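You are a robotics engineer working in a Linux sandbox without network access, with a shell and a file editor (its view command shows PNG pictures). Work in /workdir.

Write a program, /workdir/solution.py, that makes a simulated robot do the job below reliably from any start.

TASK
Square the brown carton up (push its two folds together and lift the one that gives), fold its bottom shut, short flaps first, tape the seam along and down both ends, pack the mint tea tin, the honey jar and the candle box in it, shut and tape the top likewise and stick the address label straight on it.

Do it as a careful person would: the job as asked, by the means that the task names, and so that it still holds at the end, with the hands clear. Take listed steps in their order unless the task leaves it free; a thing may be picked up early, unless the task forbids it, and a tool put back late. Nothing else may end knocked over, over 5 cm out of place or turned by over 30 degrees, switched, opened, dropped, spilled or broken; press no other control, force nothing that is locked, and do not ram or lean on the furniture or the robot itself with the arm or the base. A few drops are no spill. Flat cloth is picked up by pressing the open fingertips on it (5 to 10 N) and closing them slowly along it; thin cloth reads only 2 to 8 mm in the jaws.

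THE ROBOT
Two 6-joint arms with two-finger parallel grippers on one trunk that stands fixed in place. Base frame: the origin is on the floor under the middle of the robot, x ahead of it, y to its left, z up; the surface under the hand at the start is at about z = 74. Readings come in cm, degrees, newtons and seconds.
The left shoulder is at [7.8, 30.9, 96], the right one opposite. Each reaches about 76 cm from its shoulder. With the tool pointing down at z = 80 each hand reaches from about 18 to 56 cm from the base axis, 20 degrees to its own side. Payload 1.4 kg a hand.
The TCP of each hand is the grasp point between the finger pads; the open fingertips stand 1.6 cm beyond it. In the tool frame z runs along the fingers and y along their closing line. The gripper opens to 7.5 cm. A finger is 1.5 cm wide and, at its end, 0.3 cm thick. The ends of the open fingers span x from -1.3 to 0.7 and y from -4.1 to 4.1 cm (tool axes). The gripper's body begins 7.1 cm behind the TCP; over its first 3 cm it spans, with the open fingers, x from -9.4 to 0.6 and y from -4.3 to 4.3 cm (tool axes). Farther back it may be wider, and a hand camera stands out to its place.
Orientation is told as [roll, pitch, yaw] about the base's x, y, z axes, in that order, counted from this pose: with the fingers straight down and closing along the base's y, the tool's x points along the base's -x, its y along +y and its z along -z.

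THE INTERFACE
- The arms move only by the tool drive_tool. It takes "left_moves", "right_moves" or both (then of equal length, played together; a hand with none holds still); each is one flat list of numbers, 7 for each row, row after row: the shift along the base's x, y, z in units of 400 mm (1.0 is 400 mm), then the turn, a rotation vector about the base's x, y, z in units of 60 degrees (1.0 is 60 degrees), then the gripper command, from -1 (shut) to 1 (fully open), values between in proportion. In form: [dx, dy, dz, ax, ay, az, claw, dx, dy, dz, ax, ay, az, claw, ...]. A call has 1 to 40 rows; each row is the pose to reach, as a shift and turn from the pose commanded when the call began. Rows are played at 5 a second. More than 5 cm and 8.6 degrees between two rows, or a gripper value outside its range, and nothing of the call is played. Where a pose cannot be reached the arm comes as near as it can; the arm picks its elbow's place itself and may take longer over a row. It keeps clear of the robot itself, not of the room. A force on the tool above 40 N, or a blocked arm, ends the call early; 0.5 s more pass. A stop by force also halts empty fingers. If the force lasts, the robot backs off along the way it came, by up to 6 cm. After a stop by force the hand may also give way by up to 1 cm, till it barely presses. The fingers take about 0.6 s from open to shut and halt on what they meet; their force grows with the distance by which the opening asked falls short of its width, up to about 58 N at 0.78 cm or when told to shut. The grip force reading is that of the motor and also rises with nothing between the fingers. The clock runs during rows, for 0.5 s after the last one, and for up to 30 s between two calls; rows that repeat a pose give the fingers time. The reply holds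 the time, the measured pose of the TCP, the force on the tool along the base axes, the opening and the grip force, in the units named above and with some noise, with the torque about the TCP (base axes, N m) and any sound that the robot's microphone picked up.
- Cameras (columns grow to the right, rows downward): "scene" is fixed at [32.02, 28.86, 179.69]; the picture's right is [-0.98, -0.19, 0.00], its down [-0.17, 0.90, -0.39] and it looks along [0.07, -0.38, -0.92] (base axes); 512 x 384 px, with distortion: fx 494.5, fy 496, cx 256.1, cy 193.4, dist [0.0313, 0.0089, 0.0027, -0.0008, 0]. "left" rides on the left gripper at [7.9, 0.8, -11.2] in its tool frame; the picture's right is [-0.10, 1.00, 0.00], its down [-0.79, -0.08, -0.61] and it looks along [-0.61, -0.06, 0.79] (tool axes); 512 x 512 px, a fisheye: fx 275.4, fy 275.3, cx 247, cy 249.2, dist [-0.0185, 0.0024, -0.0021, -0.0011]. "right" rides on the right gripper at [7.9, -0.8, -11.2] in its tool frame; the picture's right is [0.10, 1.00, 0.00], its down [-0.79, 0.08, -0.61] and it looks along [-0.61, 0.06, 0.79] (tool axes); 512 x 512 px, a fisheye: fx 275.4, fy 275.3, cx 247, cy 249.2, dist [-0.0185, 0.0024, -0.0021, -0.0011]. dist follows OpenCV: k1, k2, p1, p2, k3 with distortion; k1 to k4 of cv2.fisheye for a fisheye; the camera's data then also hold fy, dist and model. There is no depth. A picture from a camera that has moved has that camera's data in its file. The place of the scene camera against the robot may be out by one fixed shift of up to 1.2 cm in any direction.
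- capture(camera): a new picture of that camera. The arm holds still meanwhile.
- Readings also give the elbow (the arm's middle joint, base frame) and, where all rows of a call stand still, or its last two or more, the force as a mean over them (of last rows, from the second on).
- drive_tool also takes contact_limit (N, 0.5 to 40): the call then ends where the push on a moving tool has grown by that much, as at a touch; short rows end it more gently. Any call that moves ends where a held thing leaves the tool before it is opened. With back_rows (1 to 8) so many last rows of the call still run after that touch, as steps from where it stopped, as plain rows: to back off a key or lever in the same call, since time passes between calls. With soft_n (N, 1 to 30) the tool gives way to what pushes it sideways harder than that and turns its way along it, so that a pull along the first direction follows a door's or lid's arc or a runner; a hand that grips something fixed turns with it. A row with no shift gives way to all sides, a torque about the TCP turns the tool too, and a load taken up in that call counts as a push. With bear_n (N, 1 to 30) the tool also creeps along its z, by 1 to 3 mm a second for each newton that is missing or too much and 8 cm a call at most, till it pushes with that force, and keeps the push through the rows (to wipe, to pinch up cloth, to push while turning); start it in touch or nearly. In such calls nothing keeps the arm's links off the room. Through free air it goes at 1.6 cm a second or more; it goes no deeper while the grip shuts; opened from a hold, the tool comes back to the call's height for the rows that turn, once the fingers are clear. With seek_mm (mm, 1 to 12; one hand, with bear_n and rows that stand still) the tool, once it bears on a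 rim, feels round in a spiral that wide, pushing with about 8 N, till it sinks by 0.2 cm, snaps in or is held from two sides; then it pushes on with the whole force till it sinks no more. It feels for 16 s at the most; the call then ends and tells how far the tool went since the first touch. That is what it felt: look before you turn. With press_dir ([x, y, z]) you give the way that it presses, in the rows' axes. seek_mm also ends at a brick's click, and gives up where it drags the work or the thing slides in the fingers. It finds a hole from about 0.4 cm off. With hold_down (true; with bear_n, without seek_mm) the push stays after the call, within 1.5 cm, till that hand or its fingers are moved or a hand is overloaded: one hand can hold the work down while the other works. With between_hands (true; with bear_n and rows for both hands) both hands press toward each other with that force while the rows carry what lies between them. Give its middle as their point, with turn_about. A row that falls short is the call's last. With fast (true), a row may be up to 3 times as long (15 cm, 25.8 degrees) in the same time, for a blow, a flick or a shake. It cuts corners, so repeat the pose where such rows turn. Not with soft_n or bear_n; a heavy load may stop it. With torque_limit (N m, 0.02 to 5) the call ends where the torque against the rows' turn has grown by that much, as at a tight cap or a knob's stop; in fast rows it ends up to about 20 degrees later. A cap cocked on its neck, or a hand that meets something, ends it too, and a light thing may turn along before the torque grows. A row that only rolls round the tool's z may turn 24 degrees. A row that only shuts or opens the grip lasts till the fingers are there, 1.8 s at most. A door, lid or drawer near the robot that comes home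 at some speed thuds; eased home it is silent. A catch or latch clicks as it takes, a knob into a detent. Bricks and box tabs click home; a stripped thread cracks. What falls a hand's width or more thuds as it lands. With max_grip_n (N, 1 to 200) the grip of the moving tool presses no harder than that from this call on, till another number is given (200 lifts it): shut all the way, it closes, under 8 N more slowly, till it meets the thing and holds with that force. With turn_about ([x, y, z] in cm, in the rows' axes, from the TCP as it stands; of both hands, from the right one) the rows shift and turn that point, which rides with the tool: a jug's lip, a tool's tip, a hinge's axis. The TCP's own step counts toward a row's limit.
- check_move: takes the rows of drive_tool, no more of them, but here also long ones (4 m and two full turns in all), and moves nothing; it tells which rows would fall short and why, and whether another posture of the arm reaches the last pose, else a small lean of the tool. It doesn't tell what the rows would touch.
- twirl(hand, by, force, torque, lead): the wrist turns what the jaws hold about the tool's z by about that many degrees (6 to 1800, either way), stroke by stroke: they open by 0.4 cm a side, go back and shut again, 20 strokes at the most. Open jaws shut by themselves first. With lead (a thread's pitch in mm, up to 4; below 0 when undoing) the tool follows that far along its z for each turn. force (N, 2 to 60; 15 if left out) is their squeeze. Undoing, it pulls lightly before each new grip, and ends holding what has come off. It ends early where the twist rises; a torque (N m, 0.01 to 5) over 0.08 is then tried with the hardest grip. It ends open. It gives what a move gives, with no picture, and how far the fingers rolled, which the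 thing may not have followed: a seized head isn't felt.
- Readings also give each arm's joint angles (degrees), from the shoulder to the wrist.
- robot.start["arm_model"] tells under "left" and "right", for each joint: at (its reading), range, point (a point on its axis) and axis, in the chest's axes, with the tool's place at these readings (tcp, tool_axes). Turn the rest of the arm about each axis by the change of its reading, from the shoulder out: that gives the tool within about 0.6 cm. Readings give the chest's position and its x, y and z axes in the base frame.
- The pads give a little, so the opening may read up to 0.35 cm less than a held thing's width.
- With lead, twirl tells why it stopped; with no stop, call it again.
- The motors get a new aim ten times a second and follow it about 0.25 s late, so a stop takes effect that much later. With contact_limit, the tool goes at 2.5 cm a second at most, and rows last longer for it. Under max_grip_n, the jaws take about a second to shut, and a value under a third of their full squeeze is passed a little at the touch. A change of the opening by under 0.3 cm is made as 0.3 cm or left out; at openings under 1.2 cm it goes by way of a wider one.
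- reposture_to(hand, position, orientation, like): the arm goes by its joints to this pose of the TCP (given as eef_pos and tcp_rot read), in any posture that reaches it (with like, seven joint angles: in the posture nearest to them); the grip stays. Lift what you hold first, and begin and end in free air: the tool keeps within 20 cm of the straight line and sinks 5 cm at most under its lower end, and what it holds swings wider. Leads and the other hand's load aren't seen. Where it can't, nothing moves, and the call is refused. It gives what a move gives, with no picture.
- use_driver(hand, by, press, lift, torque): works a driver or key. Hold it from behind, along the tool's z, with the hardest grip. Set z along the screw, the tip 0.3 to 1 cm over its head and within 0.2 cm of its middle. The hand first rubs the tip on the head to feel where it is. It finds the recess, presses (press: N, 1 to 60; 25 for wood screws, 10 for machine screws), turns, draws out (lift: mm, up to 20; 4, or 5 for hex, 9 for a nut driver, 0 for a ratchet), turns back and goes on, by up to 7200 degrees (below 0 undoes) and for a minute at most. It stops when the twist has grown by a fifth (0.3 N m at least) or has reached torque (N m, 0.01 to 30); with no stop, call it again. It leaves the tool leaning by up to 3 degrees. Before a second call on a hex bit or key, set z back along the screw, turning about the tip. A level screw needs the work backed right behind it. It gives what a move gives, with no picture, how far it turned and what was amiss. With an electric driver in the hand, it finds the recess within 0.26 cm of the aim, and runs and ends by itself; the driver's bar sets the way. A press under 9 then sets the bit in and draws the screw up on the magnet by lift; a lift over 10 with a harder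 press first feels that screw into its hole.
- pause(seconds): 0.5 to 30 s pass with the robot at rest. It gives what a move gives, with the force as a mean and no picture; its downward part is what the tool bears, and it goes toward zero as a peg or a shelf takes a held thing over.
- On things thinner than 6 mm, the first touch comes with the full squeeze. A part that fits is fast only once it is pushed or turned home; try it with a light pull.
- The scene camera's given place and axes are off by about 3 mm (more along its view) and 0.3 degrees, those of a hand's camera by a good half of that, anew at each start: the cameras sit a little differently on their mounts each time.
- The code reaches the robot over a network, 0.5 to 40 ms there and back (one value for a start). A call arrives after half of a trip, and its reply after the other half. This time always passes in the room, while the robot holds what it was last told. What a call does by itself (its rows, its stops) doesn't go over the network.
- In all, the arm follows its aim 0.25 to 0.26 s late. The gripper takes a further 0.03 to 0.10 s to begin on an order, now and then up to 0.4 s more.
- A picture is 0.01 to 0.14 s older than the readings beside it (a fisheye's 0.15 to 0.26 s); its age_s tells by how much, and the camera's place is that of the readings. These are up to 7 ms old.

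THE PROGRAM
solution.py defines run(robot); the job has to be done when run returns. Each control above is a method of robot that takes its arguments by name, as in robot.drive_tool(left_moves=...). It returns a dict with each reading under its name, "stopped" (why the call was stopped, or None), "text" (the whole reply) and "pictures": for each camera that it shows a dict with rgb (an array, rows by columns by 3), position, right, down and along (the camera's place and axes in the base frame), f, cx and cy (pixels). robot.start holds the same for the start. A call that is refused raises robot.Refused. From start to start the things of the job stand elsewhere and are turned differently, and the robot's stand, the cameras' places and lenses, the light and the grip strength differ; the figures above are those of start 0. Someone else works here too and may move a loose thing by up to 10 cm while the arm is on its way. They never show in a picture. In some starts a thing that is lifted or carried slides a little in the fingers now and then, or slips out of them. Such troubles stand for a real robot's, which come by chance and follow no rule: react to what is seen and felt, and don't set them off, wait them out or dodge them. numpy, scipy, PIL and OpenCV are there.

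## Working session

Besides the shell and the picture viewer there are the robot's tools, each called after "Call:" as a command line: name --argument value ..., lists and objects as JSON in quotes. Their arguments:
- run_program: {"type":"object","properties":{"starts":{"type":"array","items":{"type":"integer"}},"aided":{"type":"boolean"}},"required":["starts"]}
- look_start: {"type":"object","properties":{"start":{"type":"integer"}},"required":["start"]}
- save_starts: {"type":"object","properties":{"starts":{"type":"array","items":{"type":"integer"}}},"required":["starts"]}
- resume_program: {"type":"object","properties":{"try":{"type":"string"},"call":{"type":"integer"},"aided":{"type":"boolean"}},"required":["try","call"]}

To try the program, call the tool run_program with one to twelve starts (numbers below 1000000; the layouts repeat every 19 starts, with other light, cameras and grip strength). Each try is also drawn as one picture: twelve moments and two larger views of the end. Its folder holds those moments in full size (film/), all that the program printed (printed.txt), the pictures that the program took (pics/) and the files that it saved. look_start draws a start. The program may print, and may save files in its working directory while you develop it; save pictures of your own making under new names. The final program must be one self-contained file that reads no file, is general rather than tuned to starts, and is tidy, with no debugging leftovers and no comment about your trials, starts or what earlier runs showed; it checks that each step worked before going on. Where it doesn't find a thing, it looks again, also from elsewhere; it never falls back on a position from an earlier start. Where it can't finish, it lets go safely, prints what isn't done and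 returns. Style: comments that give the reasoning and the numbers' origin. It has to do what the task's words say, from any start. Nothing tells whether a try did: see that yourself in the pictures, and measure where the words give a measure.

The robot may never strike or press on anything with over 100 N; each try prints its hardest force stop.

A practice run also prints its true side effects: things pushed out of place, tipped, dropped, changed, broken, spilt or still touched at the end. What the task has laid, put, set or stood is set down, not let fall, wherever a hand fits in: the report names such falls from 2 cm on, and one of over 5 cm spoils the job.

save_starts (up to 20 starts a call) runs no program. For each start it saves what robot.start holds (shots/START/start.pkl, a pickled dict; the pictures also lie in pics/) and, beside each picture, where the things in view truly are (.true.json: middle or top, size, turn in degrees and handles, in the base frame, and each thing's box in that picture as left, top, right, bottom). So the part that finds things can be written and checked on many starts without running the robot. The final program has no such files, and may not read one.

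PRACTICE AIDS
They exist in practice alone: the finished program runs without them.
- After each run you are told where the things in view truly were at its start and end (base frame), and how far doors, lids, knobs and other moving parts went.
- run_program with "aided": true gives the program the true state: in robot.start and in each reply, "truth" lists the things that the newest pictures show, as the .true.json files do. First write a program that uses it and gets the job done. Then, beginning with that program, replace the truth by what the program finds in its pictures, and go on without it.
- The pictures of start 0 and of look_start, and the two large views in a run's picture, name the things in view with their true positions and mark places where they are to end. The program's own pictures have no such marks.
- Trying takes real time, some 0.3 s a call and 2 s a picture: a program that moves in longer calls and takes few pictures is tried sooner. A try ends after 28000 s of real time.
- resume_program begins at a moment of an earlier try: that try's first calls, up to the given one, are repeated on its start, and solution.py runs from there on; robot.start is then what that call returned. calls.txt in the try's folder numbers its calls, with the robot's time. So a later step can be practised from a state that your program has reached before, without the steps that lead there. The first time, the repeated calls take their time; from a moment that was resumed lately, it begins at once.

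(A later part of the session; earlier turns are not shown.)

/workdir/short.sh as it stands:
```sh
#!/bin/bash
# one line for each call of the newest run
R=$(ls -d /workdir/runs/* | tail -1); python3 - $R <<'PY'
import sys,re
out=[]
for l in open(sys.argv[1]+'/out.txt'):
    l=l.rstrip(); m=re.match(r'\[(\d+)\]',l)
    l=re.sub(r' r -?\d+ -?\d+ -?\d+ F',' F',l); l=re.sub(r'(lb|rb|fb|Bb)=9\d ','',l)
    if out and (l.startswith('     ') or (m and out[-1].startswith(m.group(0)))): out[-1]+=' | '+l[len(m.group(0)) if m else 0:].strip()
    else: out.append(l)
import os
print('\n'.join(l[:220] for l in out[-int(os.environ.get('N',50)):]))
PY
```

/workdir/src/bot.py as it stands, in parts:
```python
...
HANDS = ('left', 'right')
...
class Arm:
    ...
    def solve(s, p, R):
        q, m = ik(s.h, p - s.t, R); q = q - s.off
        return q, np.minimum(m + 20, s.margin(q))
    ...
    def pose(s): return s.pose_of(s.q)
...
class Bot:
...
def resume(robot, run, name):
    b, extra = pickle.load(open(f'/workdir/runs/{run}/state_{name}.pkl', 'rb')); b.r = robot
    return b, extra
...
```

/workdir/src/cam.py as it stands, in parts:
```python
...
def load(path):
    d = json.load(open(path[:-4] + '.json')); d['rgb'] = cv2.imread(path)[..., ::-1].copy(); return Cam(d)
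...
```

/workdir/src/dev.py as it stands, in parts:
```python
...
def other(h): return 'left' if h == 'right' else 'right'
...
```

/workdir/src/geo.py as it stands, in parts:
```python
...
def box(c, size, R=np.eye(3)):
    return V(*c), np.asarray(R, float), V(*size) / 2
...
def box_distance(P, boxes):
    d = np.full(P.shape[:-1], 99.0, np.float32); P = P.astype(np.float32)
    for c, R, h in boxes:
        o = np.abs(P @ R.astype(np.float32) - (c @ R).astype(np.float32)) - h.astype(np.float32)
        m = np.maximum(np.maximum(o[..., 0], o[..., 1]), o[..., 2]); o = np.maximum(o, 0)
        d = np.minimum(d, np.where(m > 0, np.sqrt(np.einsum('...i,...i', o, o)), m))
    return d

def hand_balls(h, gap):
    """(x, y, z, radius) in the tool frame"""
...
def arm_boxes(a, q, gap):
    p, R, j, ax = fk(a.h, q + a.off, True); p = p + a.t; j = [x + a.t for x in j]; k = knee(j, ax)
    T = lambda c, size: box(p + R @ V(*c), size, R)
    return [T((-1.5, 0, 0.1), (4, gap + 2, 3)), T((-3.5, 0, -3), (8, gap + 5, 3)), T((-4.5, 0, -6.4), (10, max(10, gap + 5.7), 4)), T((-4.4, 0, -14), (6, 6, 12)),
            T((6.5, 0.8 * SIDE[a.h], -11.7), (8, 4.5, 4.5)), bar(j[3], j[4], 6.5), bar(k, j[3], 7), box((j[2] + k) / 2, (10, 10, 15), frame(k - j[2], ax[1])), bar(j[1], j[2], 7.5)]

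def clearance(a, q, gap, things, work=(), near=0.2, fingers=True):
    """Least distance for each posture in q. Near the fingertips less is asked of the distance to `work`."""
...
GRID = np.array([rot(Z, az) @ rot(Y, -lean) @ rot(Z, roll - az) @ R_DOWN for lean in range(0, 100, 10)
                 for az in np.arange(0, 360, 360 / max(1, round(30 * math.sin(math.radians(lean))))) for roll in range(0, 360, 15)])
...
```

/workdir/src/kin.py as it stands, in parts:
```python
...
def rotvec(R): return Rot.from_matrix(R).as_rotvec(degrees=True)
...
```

Call:
run_program --starts '[18]' --aided true

```text
start 18: the program ran to its end; ended at 6 s after 2 calls; force stops 0; side effects: none; picture: runs/068_start18/film.png
truly, at the start (base frame, cm): brown carton middle [40.7, -8.1, 74.2], turned -85.0 degrees; mint tea tin middle [31.5, 24.4, 78.0], turned -90.0 degrees; brown carton inside top [36.5, -8.5, 81.8], turned -85.0 degrees; honey jar middle [31.5, 17.0, 77.8], turned -90.0 degrees; candle box middle [31.5, 9.6, 77.1], turned 0.0 degrees; address label middle [49.4, 17.0, 81.5], turned -90.0 degrees; brown carton front bottom flap middle [32.1, -8.8, 74.2], turned to 0.0 degrees (shut 90.0, open 0.0); brown carton left bottom flap middle [32.2, -5.3, 74.8], turned to 0.0 degrees (shut 90.0, open 0.0); brown carton left wall middle [40.4, -4.6, 74.8], turned to 2.0 degrees (shut 90.0, open 0.0); brown carton back bottom flap middle [33.3, -23.8, 75.1], turned to 0.0 degrees (shut 90.0, open 0.0); brown carton back wall middle [41.9, -23.1, 75.1], turned to 178.0 degrees (shut 90.0, open 0.0); brown carton left top flap middle [48.7, -4.0, 74.8], turned to 0.0 degrees (shut 90.0, open 0.0); brown carton front top flap middle [49.3, -7.4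, 74.2], turned to 0.0 degrees (shut 90.0, open 0.0); brown carton back top flap middle [50.5, -22.4, 75.1], turned to 0.0 degrees (shut 90.0, open 0.0); gift tray middle [31.5, 17.0, 74.7], turned -90.0 degrees; leaflet middle [69.0, -15.0, 87.3], turned -90.0 degrees
truly, at the end (base frame, cm): brown carton middle [40.7, -8.1, 74.2], turned -85.0 degrees; mint tea tin middle [31.5, 24.4, 78.0], turned -90.0 degrees; brown carton inside top [36.5, -8.5, 81.8], turned -85.0 degrees; honey jar middle [31.5, 17.0, 77.8], turned -90.0 degrees; candle box middle [31.5, 9.6, 77.1], turned 0.0 degrees; address label middle [49.4, 17.0, 81.5], turned -90.0 degrees; gift tray middle [31.5, 17.0, 74.7], turned -90.0 degrees; label feeder middle [52.0, 17.0, 77.7], turned -90.0 degrees; brown carton left wall middle [40.4, -4.6, 74.8], turned to 2.0 degrees (shut 90.0, open 0.0); brown carton left top flap middle [48.7, -4.0, 74.8], turned to 0.0 degrees (shut 90.0, open 0.0); brown carton left bottom flap middle [32.2, -5.3, 74.8], turned to 0.0 degrees (shut 90.0, open 0.0); brown carton front top flap middle [49.3, -7.4, 74.2], turned to 0.0 degrees (shut 90.0, open 0.0); brown carton front bottom flap middle [32.1, -8.8, 74.2], turned to 0.0 degrees (shut 90.0, open 0.0); brown carton back wall middle [41.9, -23.1, 75.1], turned to 178.0 degrees (shut 90.0, open 0.0); brown carton back top flap middle [50.5, -22.4, 75.1], turned to 0.0 degrees (shut 90.0, open 0.0); brown carton back bottom flap middle [33.3, -23.8, 75.1], turned to 0.0 degrees (shut 90.0, open 0.0)
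truly, parts that move: brown carton front bottom flap turns from 90 (shut) to 0 (open) degrees: 0 at the start, 0 to 0 on the way, 0 at the end; brown carton left bottom flap turns from 90 (shut) to 0 (open) degrees: 0 at the start, 0 to 0 on the way, 0 at the end; brown carton left wall turns from 90 (shut) to 0 (open) degrees: 2 at the start, 2 to 2 on the way, 2 at the end; brown carton back bottom flap turns from 90 (shut) to 0 (open) degrees: 0 at the start, 0 to 0 on the way, 0 at the end; brown carton back wall turns from 90 (shut) to 0 (open) degrees: 178 at the start, 178 to 178 on the way, 178 at the end; brown carton left top flap turns from 90 (shut) to 0 (open) degrees: 0 at the start, 0 to 0 on the way, 0 at the end; brown carton front top flap turns from 90 (shut) to 0 (open) degrees: 0 at the start, 0 to 0 on the way, 0 at the end; brown carton back top flap turns from 90 (shut) to 0 (open) degrees: 0 at the start, 0 to 0 on the way, 0 at the end
EXC
wall 5
```

Call:
resume_program --try "066_start18" --call 212 --aided true

```text
start 18: the program ran to its end; ended at 478 s after 3 calls; force stops 0; side effects: none; picture: runs/069_start18/film.png
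truly, at the start (base frame, cm): brown carton middle [40.7, -8.1, 74.2], turned -85.0 degrees; mint tea tin middle [31.5, 24.4, 78.0], turned -90.0 degrees; brown carton inside top [36.5, -8.5, 81.8], turned -85.0 degrees; honey jar middle [31.5, 17.0, 77.8], turned -90.0 degrees; candle box middle [31.5, 9.6, 77.1], turned 0.0 degrees; address label middle [49.4, 17.0, 81.5], turned -90.0 degrees; brown carton front bottom flap middle [32.1, -8.8, 74.2], turned to 0.0 degrees (shut 90.0, open 0.0); brown carton left bottom flap middle [32.2, -5.3, 74.8], turned to 0.0 degrees (shut 90.0, open 0.0); brown carton left wall middle [40.4, -4.6, 74.8], turned to 2.0 degrees (shut 90.0, open 0.0); brown carton back bottom flap middle [33.3, -23.8, 75.1], turned to 0.0 degrees (shut 90.0, open 0.0); brown carton back wall middle [41.9, -23.1, 75.1], turned to 178.0 degrees (shut 90.0, open 0.0); brown carton left top flap middle [48.7, -4.0, 74.8], turned to 0.0 degrees (shut 90.0, open 0.0); brown carton front top flap middle [49.3, -7.4, 74.2], turned to 0.0 degrees (shut 90.0, open 0.0); brown carton back top flap middle [50.5, -22.4, 75.1], turned to 0.0 degrees (shut 90.0, open 0.0); gift tray middle [31.5, 17.0, 74.7], turned -90.0 degrees; leaflet middle [69.0, -15.0, 87.3], turned -90.0 degrees
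truly, at the end (base frame, cm): brown carton middle [45.2, -10.9, 79.0], turned -70.0 degrees; mint tea tin middle [31.5, 24.4, 78.0], turned -90.0 degrees; brown carton inside top [38.0, -13.6, 74.8], turned -70.0 degrees; honey jar middle [31.5, 17.0, 77.8], turned -90.0 degrees; candle box middle [31.5, 9.6, 77.1], turned 0.0 degrees; address label middle [49.4, 17.0, 81.5], turned -90.0 degrees; brown carton front top flap middle [45.2, -10.9, 87.6], turned to 0.2 degrees (shut 90.0, open 0.0); brown carton back top flap middle [31.0, -16.7, 87.6], turned to 1.1 degrees (shut 90.0, open 0.0); brown carton left top flap middle [34.3, -3.4, 87.2], turned to 1.3 degrees (shut 90.0, open 0.0); brown carton back wall middle [31.0, -16.8, 79.0], turned to 92.5 degrees (shut 90.0, open 0.0); brown carton right top flap middle [41.9, -24.4, 87.2], turned to -0.0 degrees (shut 90.0, open 0.0); brown carton left wall middle [34.2, -3.3, 79.0], turned to 87.5 degrees (shut 90.0, open 0.0); brown carton back bottom flap middle [34.5, -15.5, 74.2], turned to 90.4 degrees (shut 90.0, open 0.0); brown carton front bottom flap middle [41.6, -12.2, 74.2], turned to 90.3 degrees (shut 90.0, open 0.0); brown carton right wall middle [41.9, -24.4, 79.0], turned to 87.5 degrees (shut 90.0, open 0.0); brown carton left bottom flap middle [35.7, -6.9, 74.9], turned to 95.7 degrees (shut 90.0, open 0.0)
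truly, parts that move: brown carton front bottom flap turns from 90 (shut) to 0 (open) degrees: 0 at the start, 0 to 90.3 on the way, 90.3 at the end; brown carton left bottom flap turns from 90 (shut) to 0 (open) degrees: 0 at the start, 0 to 95.7 on the way, 95.7 at the end; brown carton left wall turns from 90 (shut) to 0 (open) degrees: 2 at the start, 2 to 87.5 on the way, 87.5 at the end; brown carton back bottom flap turns from 90 (shut) to 0 (open) degrees: 0 at the start, 0 to 90.4 on the way, 90.4 at the end; brown carton back wall turns from 90 (shut) to 0 (open) degrees: 178 at the start, 92.5 to 178 on the way, 92.5 at the end; brown carton left top flap turns from 90 (shut) to 0 (open) degrees: 0 at the start, 0 to 1.3 on the way, 1.3 at the end; brown carton front top flap turns from 90 (shut) to 0 (open) degrees: 0 at the start, 0 to 0.2 on the way, 0.2 at the end; brown carton back top flap turns from 90 (shut) to 0 (open) degrees: 0 at the start, 0 to 1.1 on the way, 1.1 at the end
EXC
wall 9
```

```bash
cd /workdir && ./short.sh
```

```text
  pair left [ 0.35 -0.54 -0.77] [ 0.51 -0.39 -0.77] [-0.58  0.52 -0.63] margin 39 clear 1.8
  pair right [ 0.17  0.   -0.98] [-0.28 -0.2  -0.94] [-0.49  0.87 -0.09] margin 13 clear 1.6
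[213] via0 r 32.7 -15.1 94.5 e -0.5 -0.1 -0.0 F -0 -1 2
[214] via1 l 42.2 -10.8 94.0 e -0.6 0.4 -0.7 F 0 -0 1
[215]  l 43.4 -10.4 91.0 e -0.4 -0.3 0.1 F 0 -1 1 | r 31.6 -15.5 91.5 e 0.7 0.4 -0.2 F 4 3 0
   !! stopped in row 11 (left hand): the arm was blocked (arm near the other arm); the commanded pose is now the measured one ['stops so far: 1', 'stopped in row 11 (left hand): the arm was blocked (arm near the other ar
MARK end call 215
Traceback (most recent call last):
  File "solution.py", line 6, in run
    try: exp.run(robot) | ~~~~~~~^^^^^^^
  File "/workdir/src/exp.py", line 7, in run
    spread(b, C, Rc, T, {'left': -ey, 'right': ey}, 7.7, (0, 0), F=5)
    ~~~~~~^^^^^^^^^^^^^^^^^^^^^^^^^^^^^^^^^^^^^^^^^^^^^^^^^^^^^^^^^^^
  File "/workdir/src/dev.py", line 254, in spread
    both(b, {h: [arc(h, a) for a in seg] for h in HANDS}, {h: [turn(h, a) for a in seg] for h in HANDS}, {h: [push(h, a) * f for a in seg] for h in HANDS}, step=0.7)
    ~~~~^^^^^^^^^^^^^^^^^^^^^^^^^^^^^^^^^^^^^^^^^^^^^^^^^^^^^^^^^^^^^^^^^^^^^^^^^^^^^^^^^^^^^^^^^^^^^^^^^^^^^^^^^^^^^^^^^^^^^^^^^^^^^^^^^^^^^^^^^^^^^^^^^^^^^^^^^^^^^
  File "/workdir/src/dev.py", line 28, in both
    b.play({h: v + v[-1:] * hold for h, v in rows.items()}, **kw); b.angles()
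    ~~~~~~^^^^^^^^^^^^^^^^^^^^^^^^^^^^^^^^^^^^^^^^^^^^^^^^^^^^^^^
  File "/workdir/src/bot.py", line 101, in play
    raise Stopped(s.last['stopped'] or 'out of reach')
bot.Stopped: stopped in row 11 (left hand): the arm was blocked (arm near the other arm); the commanded pose is now the measured one
```

```bash
cd /workdir && cat > t.py <<'EOF'
import sys; sys.path.insert(0,'src')
from dev import *
import copy
b,e=resume(None,'069_start18','end')
def gaps(b, reading):
    A={h:copy.copy(b.arm[h]) for h in HANDS}
    if reading:
        for a in A.values(): a.off=np.zeros(6); a.t=np.zeros(3)
    return [clearance(A[h],A[h].q,0,arm_boxes(A[other(h)],A[other(h)].q,0))[0] for h in HANDS]
print(gaps(b,0),gaps(b,1))
for h in HANDS: print(h,b.arm[h].q,b.arm[h].rp,b.arm[h].pose[0])
print(b.last['text'])
EOF
python3 t.py; tail -3 runs/069_start18/calls.txt | cut -c1-300
```

```text
[np.float64(1.8793067455291748), np.float64(1.9698936462402343)] [np.float64(0.34500093460083003), np.float64(0.48843307495117183)]
left [47.22 35.76 78.98 23.07 86.9   1.21] [ 42.62 -11.07  91.89] [ 43.04 -10.65  91.11]
right [ 28.09   0.51 117.1   49.89  96.39  89.19] [ 33.   -12.73  92.53] [ 32.32 -15.12  91.28]
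clock: 478.2
left_eef_pos: [42.62, -11.07, 91.89]
left_tcp_rot: [-4.2, -42.1, -45.6]
left_force: [0.3, -1.3, 1.2]
left_torque: [0.04, -0.05, 0.0]
left_finger_gap: 0.0
left_grasp_force: 39.1
left_joint angles: [47.2, 35.8, 0.0, 78.9, 23.1, 86.9, 1.2]
left_elbow: [17.8, 17.2, 117.4]
right_eef_pos: [33.0, -12.73, 92.53]
right_tcp_rot: [12.5, -6.4, -62.5]
right_force: [3.9, 3.0, 0.5]
right_torque: [-0.03, 0.0, -0.02]
right_finger_gap: 0.0
right_grasp_force: 31.9
right_joint angles: [28.1, 0.5, 0.0, 117.1, 49.9, 96.4, 89.2]
right_elbow: [7.99, -28.98, 122.39]
left joints allow a turn about the tool's z of: [10.0, -120.0]
right joints allow a turn about the tool's z of: [20.0, -10.0]
chest position: [0.01, -0.02, 95.99]
chest axes: [[1.0, 0.0, 0.0], [0.0, 1.0, 0.0], [0.0, 0.0, 1.0]]
stops so far: 1
stopped in row 11 (left hand): the arm was blocked (arm near the other arm); the commanded pose is now the measured one
213 472.1 s drive_tool
214 475.4 s drive_tool
215 478.2 s drive_tool
```

View /workdir/runs/069_start18/film.png

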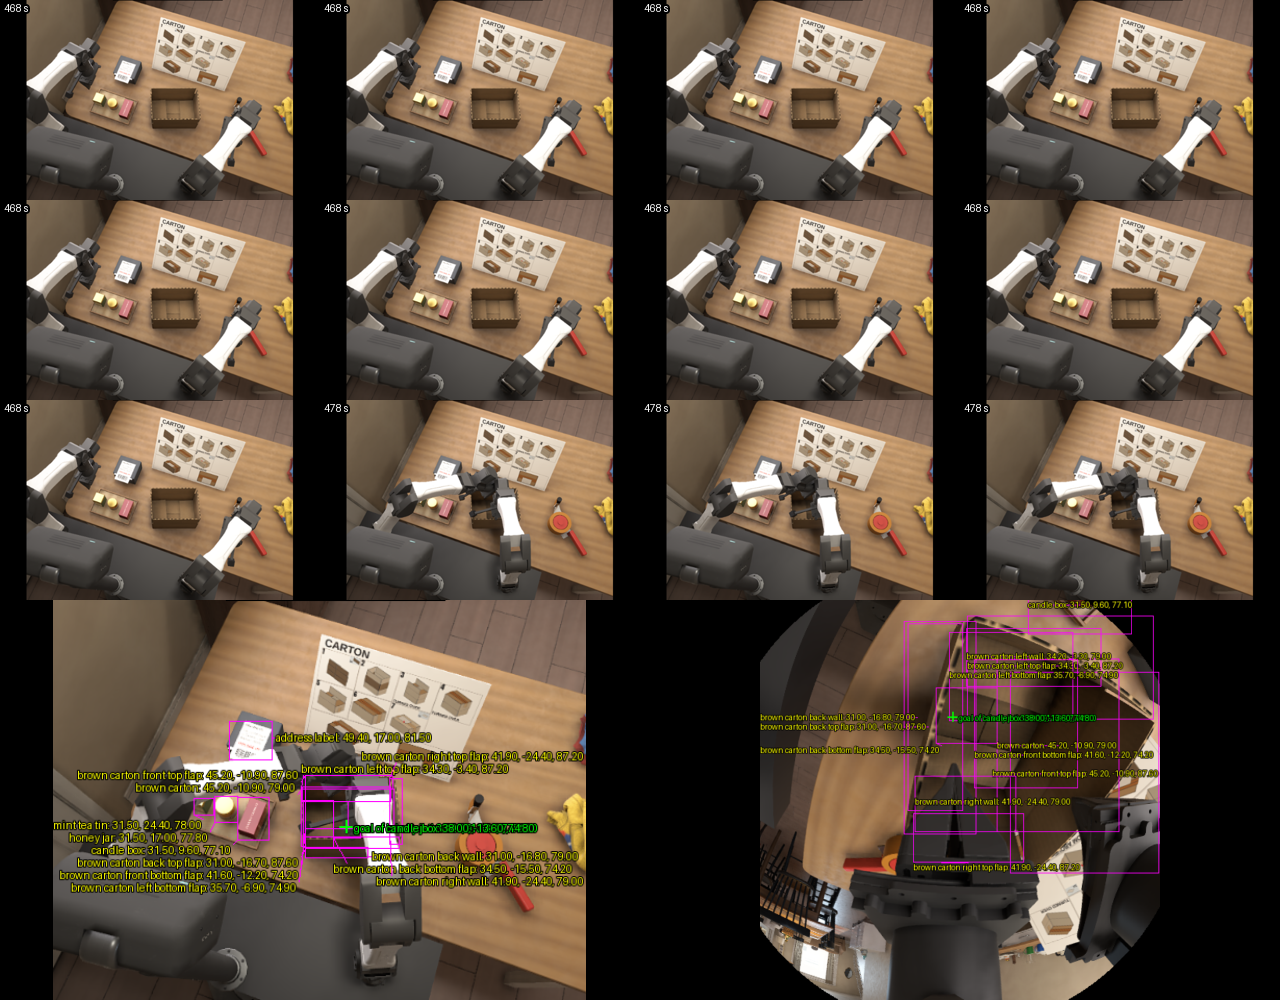

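```bash
cd /workdir && cat > src/exp.py <<'EOF'
from dev import *
import copy
def run(robot):
    b = Bot(robot); rng = np.random.default_rng(0); A = b.arm; out = []
    def sample(h, c, sd):
        while True:
            R = GRID[rng.integers(len(GRID))]; p = c + rng.normal(0, sd, 3)
            q, m = A[h].solve(p, R)
            if m > 8 and R[2, 2] < -0.3 and abs(q[5]) < 100: return q, p, R
    def ask(P):
        args = {h + '_moves': [float(x) for x in np.r_[(p - A[h].rp) / 40, rotvec(R @ A[h].rR.T) / 60, -1]] for h, (q, p, R) in P.items()}
        return robot.check_move(**args)['text']
    while len(out) < 330:
        c = V(rng.uniform(28, 45), rng.uniform(-22, -5), rng.uniform(82, 95))
        P = {'left': sample('left', c + Y * 4, 4), 'right': sample('right', c - Y * 4, 4)}
        d = min(clearance(A[h], P[h][0], 0, arm_boxes(A[other(h)], P[other(h)][0], 0))[0] for h in HANDS)
        if not -1.5 < d < 4.5 or min(clearance(A[h], P[h][0], 0, [box((0, 0, 84), (31.6, 90, 8.4))])[0] for h in HANDS) < 5: continue
        out.append(({h: P[h][0] for h in HANDS}, d, ask(P)))
        if len(out) < 4: print(d, out[-1][2])
    while len(out) < 480:
        P = {'right': sample('right', V(rng.uniform(20, 35), rng.uniform(-35, -5), rng.uniform(78, 92)), 1)}
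        d = clearance(A['right'], P['right'][0], 0, [box((0, 0, 84), (31.6, 90, 8.4))])[0]
        if not -2.5 < d < 3.5: continue
        out.append(({'right': P['right'][0]}, d, ask(P)))
    pickle.dump(out, open('guard.pkl', 'wb'))
EOF
```

```text
(no output)
```

Call:
resume_program --try "066_start18" --call 212 --aided true

```text
start 18: the program ran to its end; ended at 480 s after 480 calls; force stops 0; side effects: none; picture: runs/070_start18/film.png
truly, at the start (base frame, cm): brown carton middle [40.7, -8.1, 74.2], turned -85.0 degrees; mint tea tin middle [31.5, 24.4, 78.0], turned -90.0 degrees; brown carton inside top [36.5, -8.5, 81.8], turned -85.0 degrees; honey jar middle [31.5, 17.0, 77.8], turned -90.0 degrees; candle box middle [31.5, 9.6, 77.1], turned 0.0 degrees; address label middle [49.4, 17.0, 81.5], turned -90.0 degrees; brown carton front bottom flap middle [32.1, -8.8, 74.2], turned to 0.0 degrees (shut 90.0, open 0.0); brown carton left bottom flap middle [32.2, -5.3, 74.8], turned to 0.0 degrees (shut 90.0, open 0.0); brown carton left wall middle [40.4, -4.6, 74.8], turned to 2.0 degrees (shut 90.0, open 0.0); brown carton back bottom flap middle [33.3, -23.8, 75.1], turned to 0.0 degrees (shut 90.0, open 0.0); brown carton back wall middle [41.9, -23.1, 75.1], turned to 178.0 degrees (shut 90.0, open 0.0); brown carton left top flap middle [48.7, -4.0, 74.8], turned to 0.0 degrees (shut 90.0, open 0.0); brown carton front top flap middle [49.3, -7.4, 74.2], turned to 0.0 degrees (shut 90.0, open 0.0); brown carton back top flap middle [50.5, -22.4, 75.1], turned to 0.0 degrees (shut 90.0, open 0.0); gift tray middle [31.5, 17.0, 74.7], turned -90.0 degrees; leaflet middle [69.0, -15.0, 87.3], turned -90.0 degrees
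truly, at the end (base frame, cm): brown carton middle [45.2, -10.9, 79.0], turned -70.0 degrees; mint tea tin middle [31.5, 24.4, 78.0], turned -90.0 degrees; brown carton inside top [38.0, -13.6, 74.8], turned -70.0 degrees; honey jar middle [31.5, 17.0, 77.8], turned -90.0 degrees; candle box middle [31.5, 9.6, 77.1], turned 0.0 degrees; address label middle [49.4, 17.0, 81.5], turned -90.0 degrees; gift tray middle [31.5, 17.0, 74.7], turned -90.0 degrees; brown carton right top flap middle [41.9, -24.4, 87.2], turned to -0.0 degrees (shut 90.0, open 0.0); brown carton back top flap middle [31.0, -16.7, 87.6], turned to 1.1 degrees (shut 90.0, open 0.0); label feeder middle [52.0, 17.0, 77.7], turned -90.0 degrees; brown carton left top flap middle [34.3, -3.4, 87.2], turned to 1.3 degrees (shut 90.0, open 0.0); brown carton right wall middle [41.9, -24.4, 79.0], turned to 87.5 degrees (shut 90.0, open 0.0); red tape gun middle [41.9, -50.5, 76.9], turned 46.0 degrees; brown carton back wall middle [31.0, -16.8, 79.0], turned to 92.5 degrees (shut 90.0, open 0.0); brown carton left wall middle [34.2, -3.3, 79.0], turned to 87.5 degrees (shut 90.0, open 0.0); brown carton right bottom flap middle [40.4, -20.8, 74.8], turned to 92.9 degrees (shut 90.0, open 0.0)
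truly, parts that move: brown carton front bottom flap turns from 90 (shut) to 0 (open) degrees: 0 at the start, 0 to 0 on the way, 0 at the end; brown carton left bottom flap turns from 90 (shut) to 0 (open) degrees: 0 at the start, 0 to 0 on the way, 0 at the end; brown carton left wall turns from 90 (shut) to 0 (open) degrees: 2 at the start, 2 to 87.5 on the way, 87.5 at the end; brown carton back bottom flap turns from 90 (shut) to 0 (open) degrees: 0 at the start, 0 to 0 on the way, 0 at the end; brown carton back wall turns from 90 (shut) to 0 (open) degrees: 178 at the start, 92.5 to 178 on the way, 92.5 at the end; brown carton left top flap turns from 90 (shut) to 0 (open) degrees: 0 at the start, 0 to 1.3 on the way, 1.3 at the end; brown carton front top flap turns from 90 (shut) to 0 (open) degrees: 0 at the start, 0 to 0 on the way, 0 at the end; brown carton back top flap turns from 90 (shut) to 0 (open) degrees: 0 at the start, 0 to 1.1 on the way, 1.1 at the end
wall 46
```

```bash
cd /workdir && cut -c1-400 runs/070*/out.txt
```

```text
-0.4238166809082031 every row is in reach
4.294843769073486 every row is in reach
-0.21348266601562504 every row is in reach
```

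```bash
cd /workdir && cat > t.py <<'EOF'
import sys; sys.path.insert(0,'src')
from dev import *
import collections,re
D=pickle.load(open('runs/070_start18/guard.pkl','rb'))
print(collections.Counter(re.sub(r'[\d.]+','#',t)[:150] for _,_,t in D).most_common(8))
for name,S in (('arm',D[:330]),('body',D[330:])):
    for lo in np.arange(-2.5,4.5,0.5):
        s=[t for _,d,t in S if lo<=d<lo+0.5]
        print(name,lo,len(s),sum('other arm' in t for t in s),sum('body' in t for t in s))
EOF
python3 t.py
```

```text
[('every row is in reach', 398), ('left hand would fall short: row # (row #: the arm would meet the other arm; short by # cm and # degrees; another posture of the arm reaches the last p', 37), ("right hand would fall short: row # (row #: the arm would meet the robot's body; short by # cm and # degrees; no clear posture reaches the last pose fr", 23), ("right hand would fall short: row # (row #: the arm would meet the robot's body; short by # cm and # degrees; another posture of the arm reaches the la", 13), ('right hand would fall short: row # (row #: the arm would meet the other arm; short by # cm and # degrees; another posture of the arm reaches the last ', 7), ('right hand would fall short: row # (row #: joint # at its end (# is at the shoulder); short by # cm and # degrees; another posture of the arm reaches ', 2)]
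arm -2.5 0 0 0
arm -2.0 0 0 0
arm -1.5 31 11 0
arm -1.0 33 9 0
arm -0.5 36 8 0
arm 0.0 27 4 0
arm 0.5 31 3 0
arm 1.0 22 3 0
arm 1.5 33 3 0
arm 2.0 25 1 0
arm 2.5 14 1 0
arm 3.0 39 1 0
arm 3.5 21 0 0
arm 4.0 18 0 0
body -2.5 5 0 2
body -2.0 9 0 6
body -1.5 8 0 4
body -1.0 7 0 5
body -0.5 9 0 5
body 0.0 13 0 2
body 0.5 8 0 0
body 1.0 16 0 4
body 1.5 12 0 2
body 2.0 23 0 1
body 2.5 20 0 2
body 3.0 20 0 3
body 3.5 0 0 0
body 4.0 0 0 0
```

```bash
cd /workdir && cat > t.py <<'EOF'
import sys; sys.path.insert(0,'src')
from dev import *
import collections,re
D=pickle.load(open('runs/070_start18/guard.pkl','rb'))
class A0:
    def __init__(s,h): s.h=h; s.off=np.zeros(6); s.t=np.zeros(3)
def near(h,q,boxes):
    p,R,j,ax=fk(h,q,True); B=hand_balls(h,0); P=p+B[:,:3]@R.T
    d=np.array([box_distance(P,[bx])-B[:,3] for bx in boxes]); i,k=np.unravel_index(d.argmin(),d.shape)
    return 'box',int(i),B[k].round(1).tolist(),round(float(d.min()),1)
for Q,d,t in D:
    if 'would meet' in t and d>0.3:
        sh=re.findall(r'short by ([\d.]+) cm and ([\d.]+)',t)
        if 'left' in Q: print(round(d,1),sh,near('left',Q['left'],arm_boxes(A0('right'),Q['right'],0)),near('right',Q['right'],arm_boxes(A0('left'),Q['left'],0)))
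        else: print('body',round(d,1),sh,near('right',Q['right'],[box((0, 0, 84), (31.6, 90, 8.4))]),fk('right',Q['right'])[0])
EOF
python3 t.py
```

```text
3.2 [('7.6', '22.0'), ('8.4', '26.0')] ('box', 2, [-4.5, 3.5, -7.5, 0.8], 3.2) ('box', 2, [-0.3, 3.6, -5.3, 0.8], 3.3)
1.3 [('4.5', '20.0'), ('3.1', '10.0')] ('box', 2, [-4.4, 0.0, -15.0, 3.0], 1.3) ('box', 5, [-8.7, 3.6, -5.3, 0.8], 1.6)
2.1 [('8.8', '25.0'), ('5.2', '14.0')] ('box', 2, [-0.3, 3.6, -5.3, 0.8], 2.1) ('box', 2, [-0.3, -3.6, -5.3, 0.8], 2.2)
1.0 [('10.4', '40.0'), ('12.5', '19.0')] ('box', 1, [8.6, 0.8, -12.1, 1.9], 6.4) ('box', 5, [8.6, -0.8, -12.1, 1.9], 3.2)
0.4 [('1.3', '1.0'), ('1.3', '2.0')] ('box', 2, [-4.4, 0.0, -15.0, 3.0], 2.4) ('box', 6, [-4.4, 0.0, -17.5, 3.0], 2.2)
0.5 [('1.5', '2.0'), ('1.0', '1.0')] ('box', 5, [-0.3, -3.5, -7.5, 0.8], 0.5) ('box', 2, [-4.4, 0.0, -12.5, 3.0], 1.2)
1.0 [('4.9', '5.0'), ('3.1', '14.0')] ('box', 2, [8.6, 0.8, -12.1, 1.9], 1.0) ('box', 4, [-8.7, -3.6, -5.3, 0.8], 1.2)
0.6 [('0.3', '2.0')] ('box', 2, [-8.7, 3.5, -7.5, 0.8], 1.2) ('box', 2, [-9.4, 2.6, -4.3, 0.0], 0.6)
2.0 [('0.3', '1.0')] ('box', 3, [8.6, 0.8, -12.1, 1.9], 2.8) ('box', 4, [-4.4, 0.0, -17.5, 3.0], 3.3)
1.5 [('4.2', '8.0')] ('box', 2, [-2.4, 3.5, -7.5, 0.8], 1.7) ('box', 2, [-0.3, 3.6, -5.3, 0.8], 1.5)
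1.6 [('1.5', '2.0'), ('0.9', '3.0')] ('box', 5, [-4.5, -3.5, -7.5, 0.8], 1.6) ('box', 2, [-4.4, 0.0, -17.5, 3.0], 2.5)
2.8 [('1.5', '5.0'), ('0.6', '1.0')] ('box', 4, [-4.4, 0.0, -15.0, 3.0], 3.2) ('box', 3, [8.6, -0.8, -12.1, 1.9], 3.6)
0.9 [('1.1', '2.0')] ('box', 1, [-8.7, 3.6, -5.3, 0.8], 0.9) ('box', 2, [0.3, -1.1, -0.4, 0.0], 1.3)
1.8 [('2.3', '3.0'), ('2.0', '3.0')] ('box', 7, [-4.4, 0.0, -15.0, 3.0], 2.1) ('box', 0, [-0.3, 3.5, -7.5, 0.8], 4.3)
body 1.3 [('12.4', '34.0')] ('box', 0, [8.6, -0.8, -12.1, 1.9], 2.3) [ 25.41 -19.91  89.63]
body 2.2 [('1.5', '15.0')] ('box', 0, [-4.5, -3.5, -7.5, 0.8], 2.2) [ 23.12 -35.96  92.47]
body 1.1 [('4.9', '15.0')] ('box', 0, [8.6, -0.8, -12.1, 1.9], 2.1) [ 27.69 -30.96  79.6 ]
body 3.3 [('5.0', '11.0')] ('box', 0, [8.6, -0.8, -12.1, 1.9], 4.3) [ 24.91 -18.37  92.46]
body 1.6 [('5.5', '16.0')] ('box', 0, [8.6, -0.8, -12.1, 1.9], 2.6) [ 26.14 -29.18  84.65]
body 1.7 [('5.1', '15.0')] ('box', 0, [8.6, -0.8, -12.1, 1.9], 2.7) [ 21.32 -24.4   86.42]
body 1.3 [('5.9', '23.0')] ('box', 0, [-0.3, -3.6, -5.3, 0.8], 2.3) [ 20.06 -33.72  89.66]
body 3.3 [('11.7', '24.0')] ('box', 0, [-0.3, 3.6, -5.3, 0.8], 3.3) [ 22.05 -12.48  88.53]
body 1.1 [('12.1', '33.0')] ('box', 0, [-0.3, 3.6, -5.3, 0.8], 1.1) [ 23.63 -18.78  87.56]
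body 2.7 [('4.0', '3.0')] ('box', 0, [-0.3, 3.5, -7.5, 0.8], 2.7) [ 20.26 -32.54  82.06]
body 2.8 [('5.0', '15.0')] ('box', 0, [0.3, -1.5, -1.6, 0.0], 2.8) [ 19.74 -33.63  87.99]
body 3.4 [('7.7', '31.0')] ('box', 0, [-2.4, 3.6, -5.3, 0.8], 3.4) [ 22.82 -20.88  92.84]
```

```bash
cd /workdir && for r in runs/004_start18 runs/004_start37; do ls -l --time-style=full-iso $r/pics | sed -n '2p;8p;$p'; tail -1 $r/calls.txt; cat $r/printed.txt | tail -1;  ls -l --time-style=full-iso $r | cut -c 25-; done; cat cal.py | head -80; cat fitm.py
```

```text
-rw-r--r-- 1 agent agent    273 1970-01-01 00:00:00.000000000 +0000 000_left.json
-rw-r--r-- 1 agent agent    275 1970-01-01 00:00:00.000000000 +0000 002_scene.json
-rw-r--r-- 1 agent agent 348650 1970-01-01 00:00:00.000000000 +0000 111_left.png
94 150.3 s drive_tool
wall 131

    38770 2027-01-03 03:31:20.060702641 +0000 cal.pkl
     1856 1970-01-01 00:00:00.000000000 +0000 calls.txt
     4096 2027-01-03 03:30:28.716700765 +0000 film
  1304304 1970-01-01 00:00:00.000000000 +0000 film.png
   475162 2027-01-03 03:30:22.232700528 +0000 log.pkl
     6688 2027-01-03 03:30:22.220700527 +0000 out.txt
     4096 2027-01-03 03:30:18.466352342 +0000 pics
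 35589348 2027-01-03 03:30:22.260700529 +0000 pics.pkl
        9 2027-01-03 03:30:22.264700529 +0000 printed.txt
      358 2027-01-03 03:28:10.681063129 +0000 solution.py
-rw-r--r-- 1 agent agent    274 1970-01-01 00:00:00.000000000 +0000 000_left.json
-rw-r--r-- 1 agent agent    275 1970-01-01 00:00:00.000000000 +0000 002_scene.json
-rw-r--r-- 1 agent agent 360667 1970-01-01 00:00:00.000000000 +0000 111_left.png
94 151.5 s drive_tool
wall 132

    38770 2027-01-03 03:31:09.332702249 +0000 cal.pkl
     1856 1970-01-01 00:00:00.000000000 +0000 calls.txt
     4096 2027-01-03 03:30:29.872700807 +0000 film
  1319496 1970-01-01 00:00:00.000000000 +0000 film.png
   475092 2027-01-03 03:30:23.620700579 +0000 log.pkl
     6685 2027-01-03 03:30:23.608700578 +0000 out.txt
     4096 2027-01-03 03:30:19.897864367 +0000 pics
 35589267 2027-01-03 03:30:23.640700579 +0000 pics.pkl
        9 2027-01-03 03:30:23.644700579 +0000 printed.txt
      358 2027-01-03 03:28:10.836513770 +0000 solution.py
import sys,pickle,copy; sys.path.insert(0,'src')
from cam import *
from scipy.optimize import least_squares
from scipy.ndimage import map_coordinates
np.set_printoptions(precision=2,suppress=True,linewidth=200)
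def chans(rgb,sig):
    x=cv2.GaussianBlur(rgb.astype(np.float32),(0,0),sig)+2; L=np.log(x)
    a=L[...,0]-L[...,1]; b=L[...,1]-L[...,2]
    ok=((a+b)>0.3)&(x[...,0]>55)&(a-0.45*b<0.25)
    return a-0.45*b,L[...,1],ok
def flat_model(C,yaw):
    ex=rot(Z,yaw)@X; ey=np.cross(Z,ex)   # ex: toward right fold ; ey: away from the robot
    pts=[]
    def seg(a,b,kind,n):
        a=V(*a);b=V(*b)
        for t in np.linspace(0.06,0.94,n):
            p=a+(b-a)*t; d=unit(b-a); w=lambda v:ex*v[0]+ey*v[1]+Z*v[2]
            pts.append((V(C[0],C[1],0)+w(p),w(d),kind))
    E=12.3; zt=75.25
    zl=lambda u:74.7+(u+11)/15*0.55
    # counter-clockwise seen from above: inside on the left
    seg((-10.7,-E,zl(-10.7)),(3.7,-E,zt),0,14); seg((4.3,-E,zt),(25.7,-E,zt),0,22)
    seg((25.7,E,zt),(4.3,E,zt),0,22); seg((3.7,E,zt),(-10.7,E,zl(-10.7)),0,14)
    seg((26,-4.8,zt),(26,4.8,zt),0,10); seg((-11,4.8,74.7),(-11,-4.8,74.7),0,10)
    seg((4,-E,zt),(4,-4.8,zt),1,8); seg((4,4.8,zt),(4,E,zt),1,8)
    for v in (-4.8,4.8):
        seg((-11,v,74.7),(4,v,zt),2,14); seg((4,v,zt),(26,v,zt),2,20)
    return np.array([p[0] for p in pts]),np.array([p[1] for p in pts]),np.array([p[2] for p in pts])
def moved(c,x):
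    d=copy.copy(c); d.R=from_rotvec(x[3:6])@c.R; d.p=c.p+x[:3]; return d
def normals(c,P,D):
    u=c.project(P); t=c.project(P+0.05*D)-u; t/=np.linalg.norm(t,axis=1,keepdims=True)
    return u,np.stack([-t[:,1],t[:,0]],1)
def S(img,uv,order=1): return map_coordinates(img,[uv[...,1],uv[...,0]],order=order,mode='constant')
def fit(c,P,D,K):
    h,l,ok=chans(c.rgb,2.0); okf=cv2.erode(ok.astype(np.uint8),np.ones((5,5))).astype(np.float32)
    best=(-9,None); m=K==0
    g=np.arange(-10,10.1,1.0)
    u,n=normals(c,P[m],D[m])
    for a in g:
      for b in g:
        for e in np.arange(-6,6.1,2):
            x=np.r_[0,0,0,c.R@V(a,b,e)]; d=moved(c,x); u=d.project(P[m])
            o=np.rint(u+6*n).astype(int).clip(0,511); i=np.rint(u-6*n).astype(int).clip(0,511)
            sc=(np.clip(h[o[:,1],o[:,0]]-h[i[:,1],i[:,0]],-0.025,0.025)*okf[o[:,1],o[:,0]]*okf[i[:,1],i[:,0]]).sum()
            if sc>best[0]: best=(sc,x)
    x=best[1]
    for rng,sig in [(14,2),(9,1.5),(6,1.2),(3,1),(3,1)]:
        h,l,ok=chans(c.rgb,sig); d=moved(c,x); u,n=normals(d,P,D)
        t=np.arange(-rng,rng+.01,.25); U=u[:,None]+n[:,None]*t[None,:,None]; nn=n[:,None]
        e=(S(h,U+1.5*nn)-S(h,U-1.5*nn))/0.012
        rid=(S(l,U+3*nn)+S(l,U-3*nn))/2-S(l,U)
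        e=np.where((K==0)[:,None],e,np.where((K==1)[:,None],rid/0.1,rid/0.015))
        val=(S(okf,U+7*nn)>.99)&(S(okf,U-7*nn)>.99)
        e=e*val; j=e.argmax(1); w=e.max(1)>0.7
        if rng>9: w&=K<2
        tgt=U[np.arange(len(j)),j]; ww=np.where(K==0,0.6,1)[w]
        f=lambda x: np.r_[((moved(c,x).project(P[w])-tgt[w])*n[w]).sum(1)*ww,x[:3]*0.3]
        r=least_squares(f,x,loss='soft_l1' if rng>6 else 'cauchy',f_scale=rng/6); x=r.x
    return x,w,r.fun[:-3]
if __name__=='__main__':
    out={}
    for run in sys.argv[1:]:
        pics=pickle.load(open(f'runs/{run}/pics.pkl','rb')); P,D,K=flat_model((40.68,-8.1),-85.2); res=[]; ims=[]
        for pic,lg in pics[1:]:
            c=Cam(pic); x,w,r=fit(c,P,D,K); d=moved(c,x); h=lg['cam']; last=lg['last']
            p=V(*last[h+'_eef_pos']); R=rpy(*last[h+'_tcp_rot']); q=np.delete(last[h+'_joint angles'],2)
            dR=from_rotvec(x[3:]); pt=d.p+dR@(p-c.p)
            print(h[0],w.sum(),np.median(np.abs(r)).round(2),'q',q.round(0),'dtcp',pt-p,'rot(tool)',R.T@x[3:])
            res.append(dict(h=h,q=q,p=p,R=R,dp=pt-p,w=x[3:],n=w.sum(),res=np.median(np.abs(r)),cmd=(lg['p'][h],lg['R'][h]),F=last[h+'_force'],T=last[h+'_torque'],camp=c.p,camR=c.R,x=x))
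            im=c.rgb.copy()
            for u,k in zip(d.project(P),w): cv2.circle(im,tuple(np.rint(u).astype(int)),1,(0,255,0) if k else (0,0,255),-1)
            ims.append(im[::-1,::-1])
        pickle.dump(res,open(f'runs/{run}/cal.pkl','wb'))
        cv2.imwrite('v/a.png',np.vstack([np.hstack(ims[0:3]),np.hstack(ims[22:25])])[...,::-1])
import sys,pickle; sys.path.insert(0,'src')
from kin import *
from scipy.optimize import least_squares
np.set_printoptions(precision=2,suppress=True,linewidth=200)
def grav(h,q):
    p,R,pts,ax=fk(h,q,True)
    ms=[(1.2,(pts[1]+pts[2])/2,1),(1.0,(pts[2]+pts[3])/2,2),(0.45,pts[3],3),(0.35,pts[4],4),(0.75,pts[4]+R@V(0.5,0,6),5)]
    return np.array([sum(np.cross(c-pts[j],-Z*m*0.098)@ax[j] for m,c,k in ms if k>=j) for j in range(6)])
def fit(h,rs,use,show=True):
    Q=np.array([ik(h,r['p'],r['R'])[0] for r in rs]); E=np.array([ik(h,*r['cmd'])[0] for r in rs])-Q
    G=np.array([grav(h,q) for q in Q])
    names=dict(off=6,t=3,rb=3,cam=3,camp=3,sag=6,back=6,gain=6); sig=dict(off=20,t=20,rb=10,cam=1,camp=0.4,sag=5,back=2,gain=5)
    def un(x):
        d={k:np.zeros(n) for k,n in names.items()}; i=0
        for k in use: d[k]=x[i:i+names[k]]; i+=names[k]
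        return d
    def f(x):
        d=un(x); out=[]
        for r,q,e,g in zip(rs,Q,E,G):
            p,R=fk(h,q+d['off']+d['sag']*g+d['back']*np.sign(e)+d['gain']*(q-V(0,20,90,50,90,0))/100); b=V(6,30*SIDE[h],96); Rb=from_rotvec(d['rb'])
            p=b+Rb@(p-b)+d['t']+R@d['camp']; R=Rb@R@from_rotvec(d['cam'])
            out.append(np.r_[(p-r['p']-r['dp']),rotvec(R@(from_rotvec(r['w'])@r['R']).T)*0.4])
        return np.r_[np.ravel(out),np.concatenate([d[k]/sig[k]*0.2 for k in use])]
    s=least_squares(f,np.zeros(sum(names[k] for k in use)),loss='soft_l1',f_scale=0.4); d=un(s.x); r=s.fun[:6*len(rs)].reshape(-1,6)
    if show: print('  ',h,'rms',r.std(0)*[1,1,1,2.5,2.5,2.5],' '.join(f'{k}={d[k]}' for k in use))
    return d,r
if __name__=='__main__':
  for use in [['off'],['off','t'],['off','t','cam','camp'],['off','t','cam','camp','sag'],['off','t','cam','camp','back']]:
    print(use)
    for h in ('right','left'):
      for run in sys.argv[1:]:
        res=pickle.load(open(f'runs/{run}/cal.pkl','rb'))
        fit(h,[r for r in res if r['h']==h and r['n']>90],use)
```

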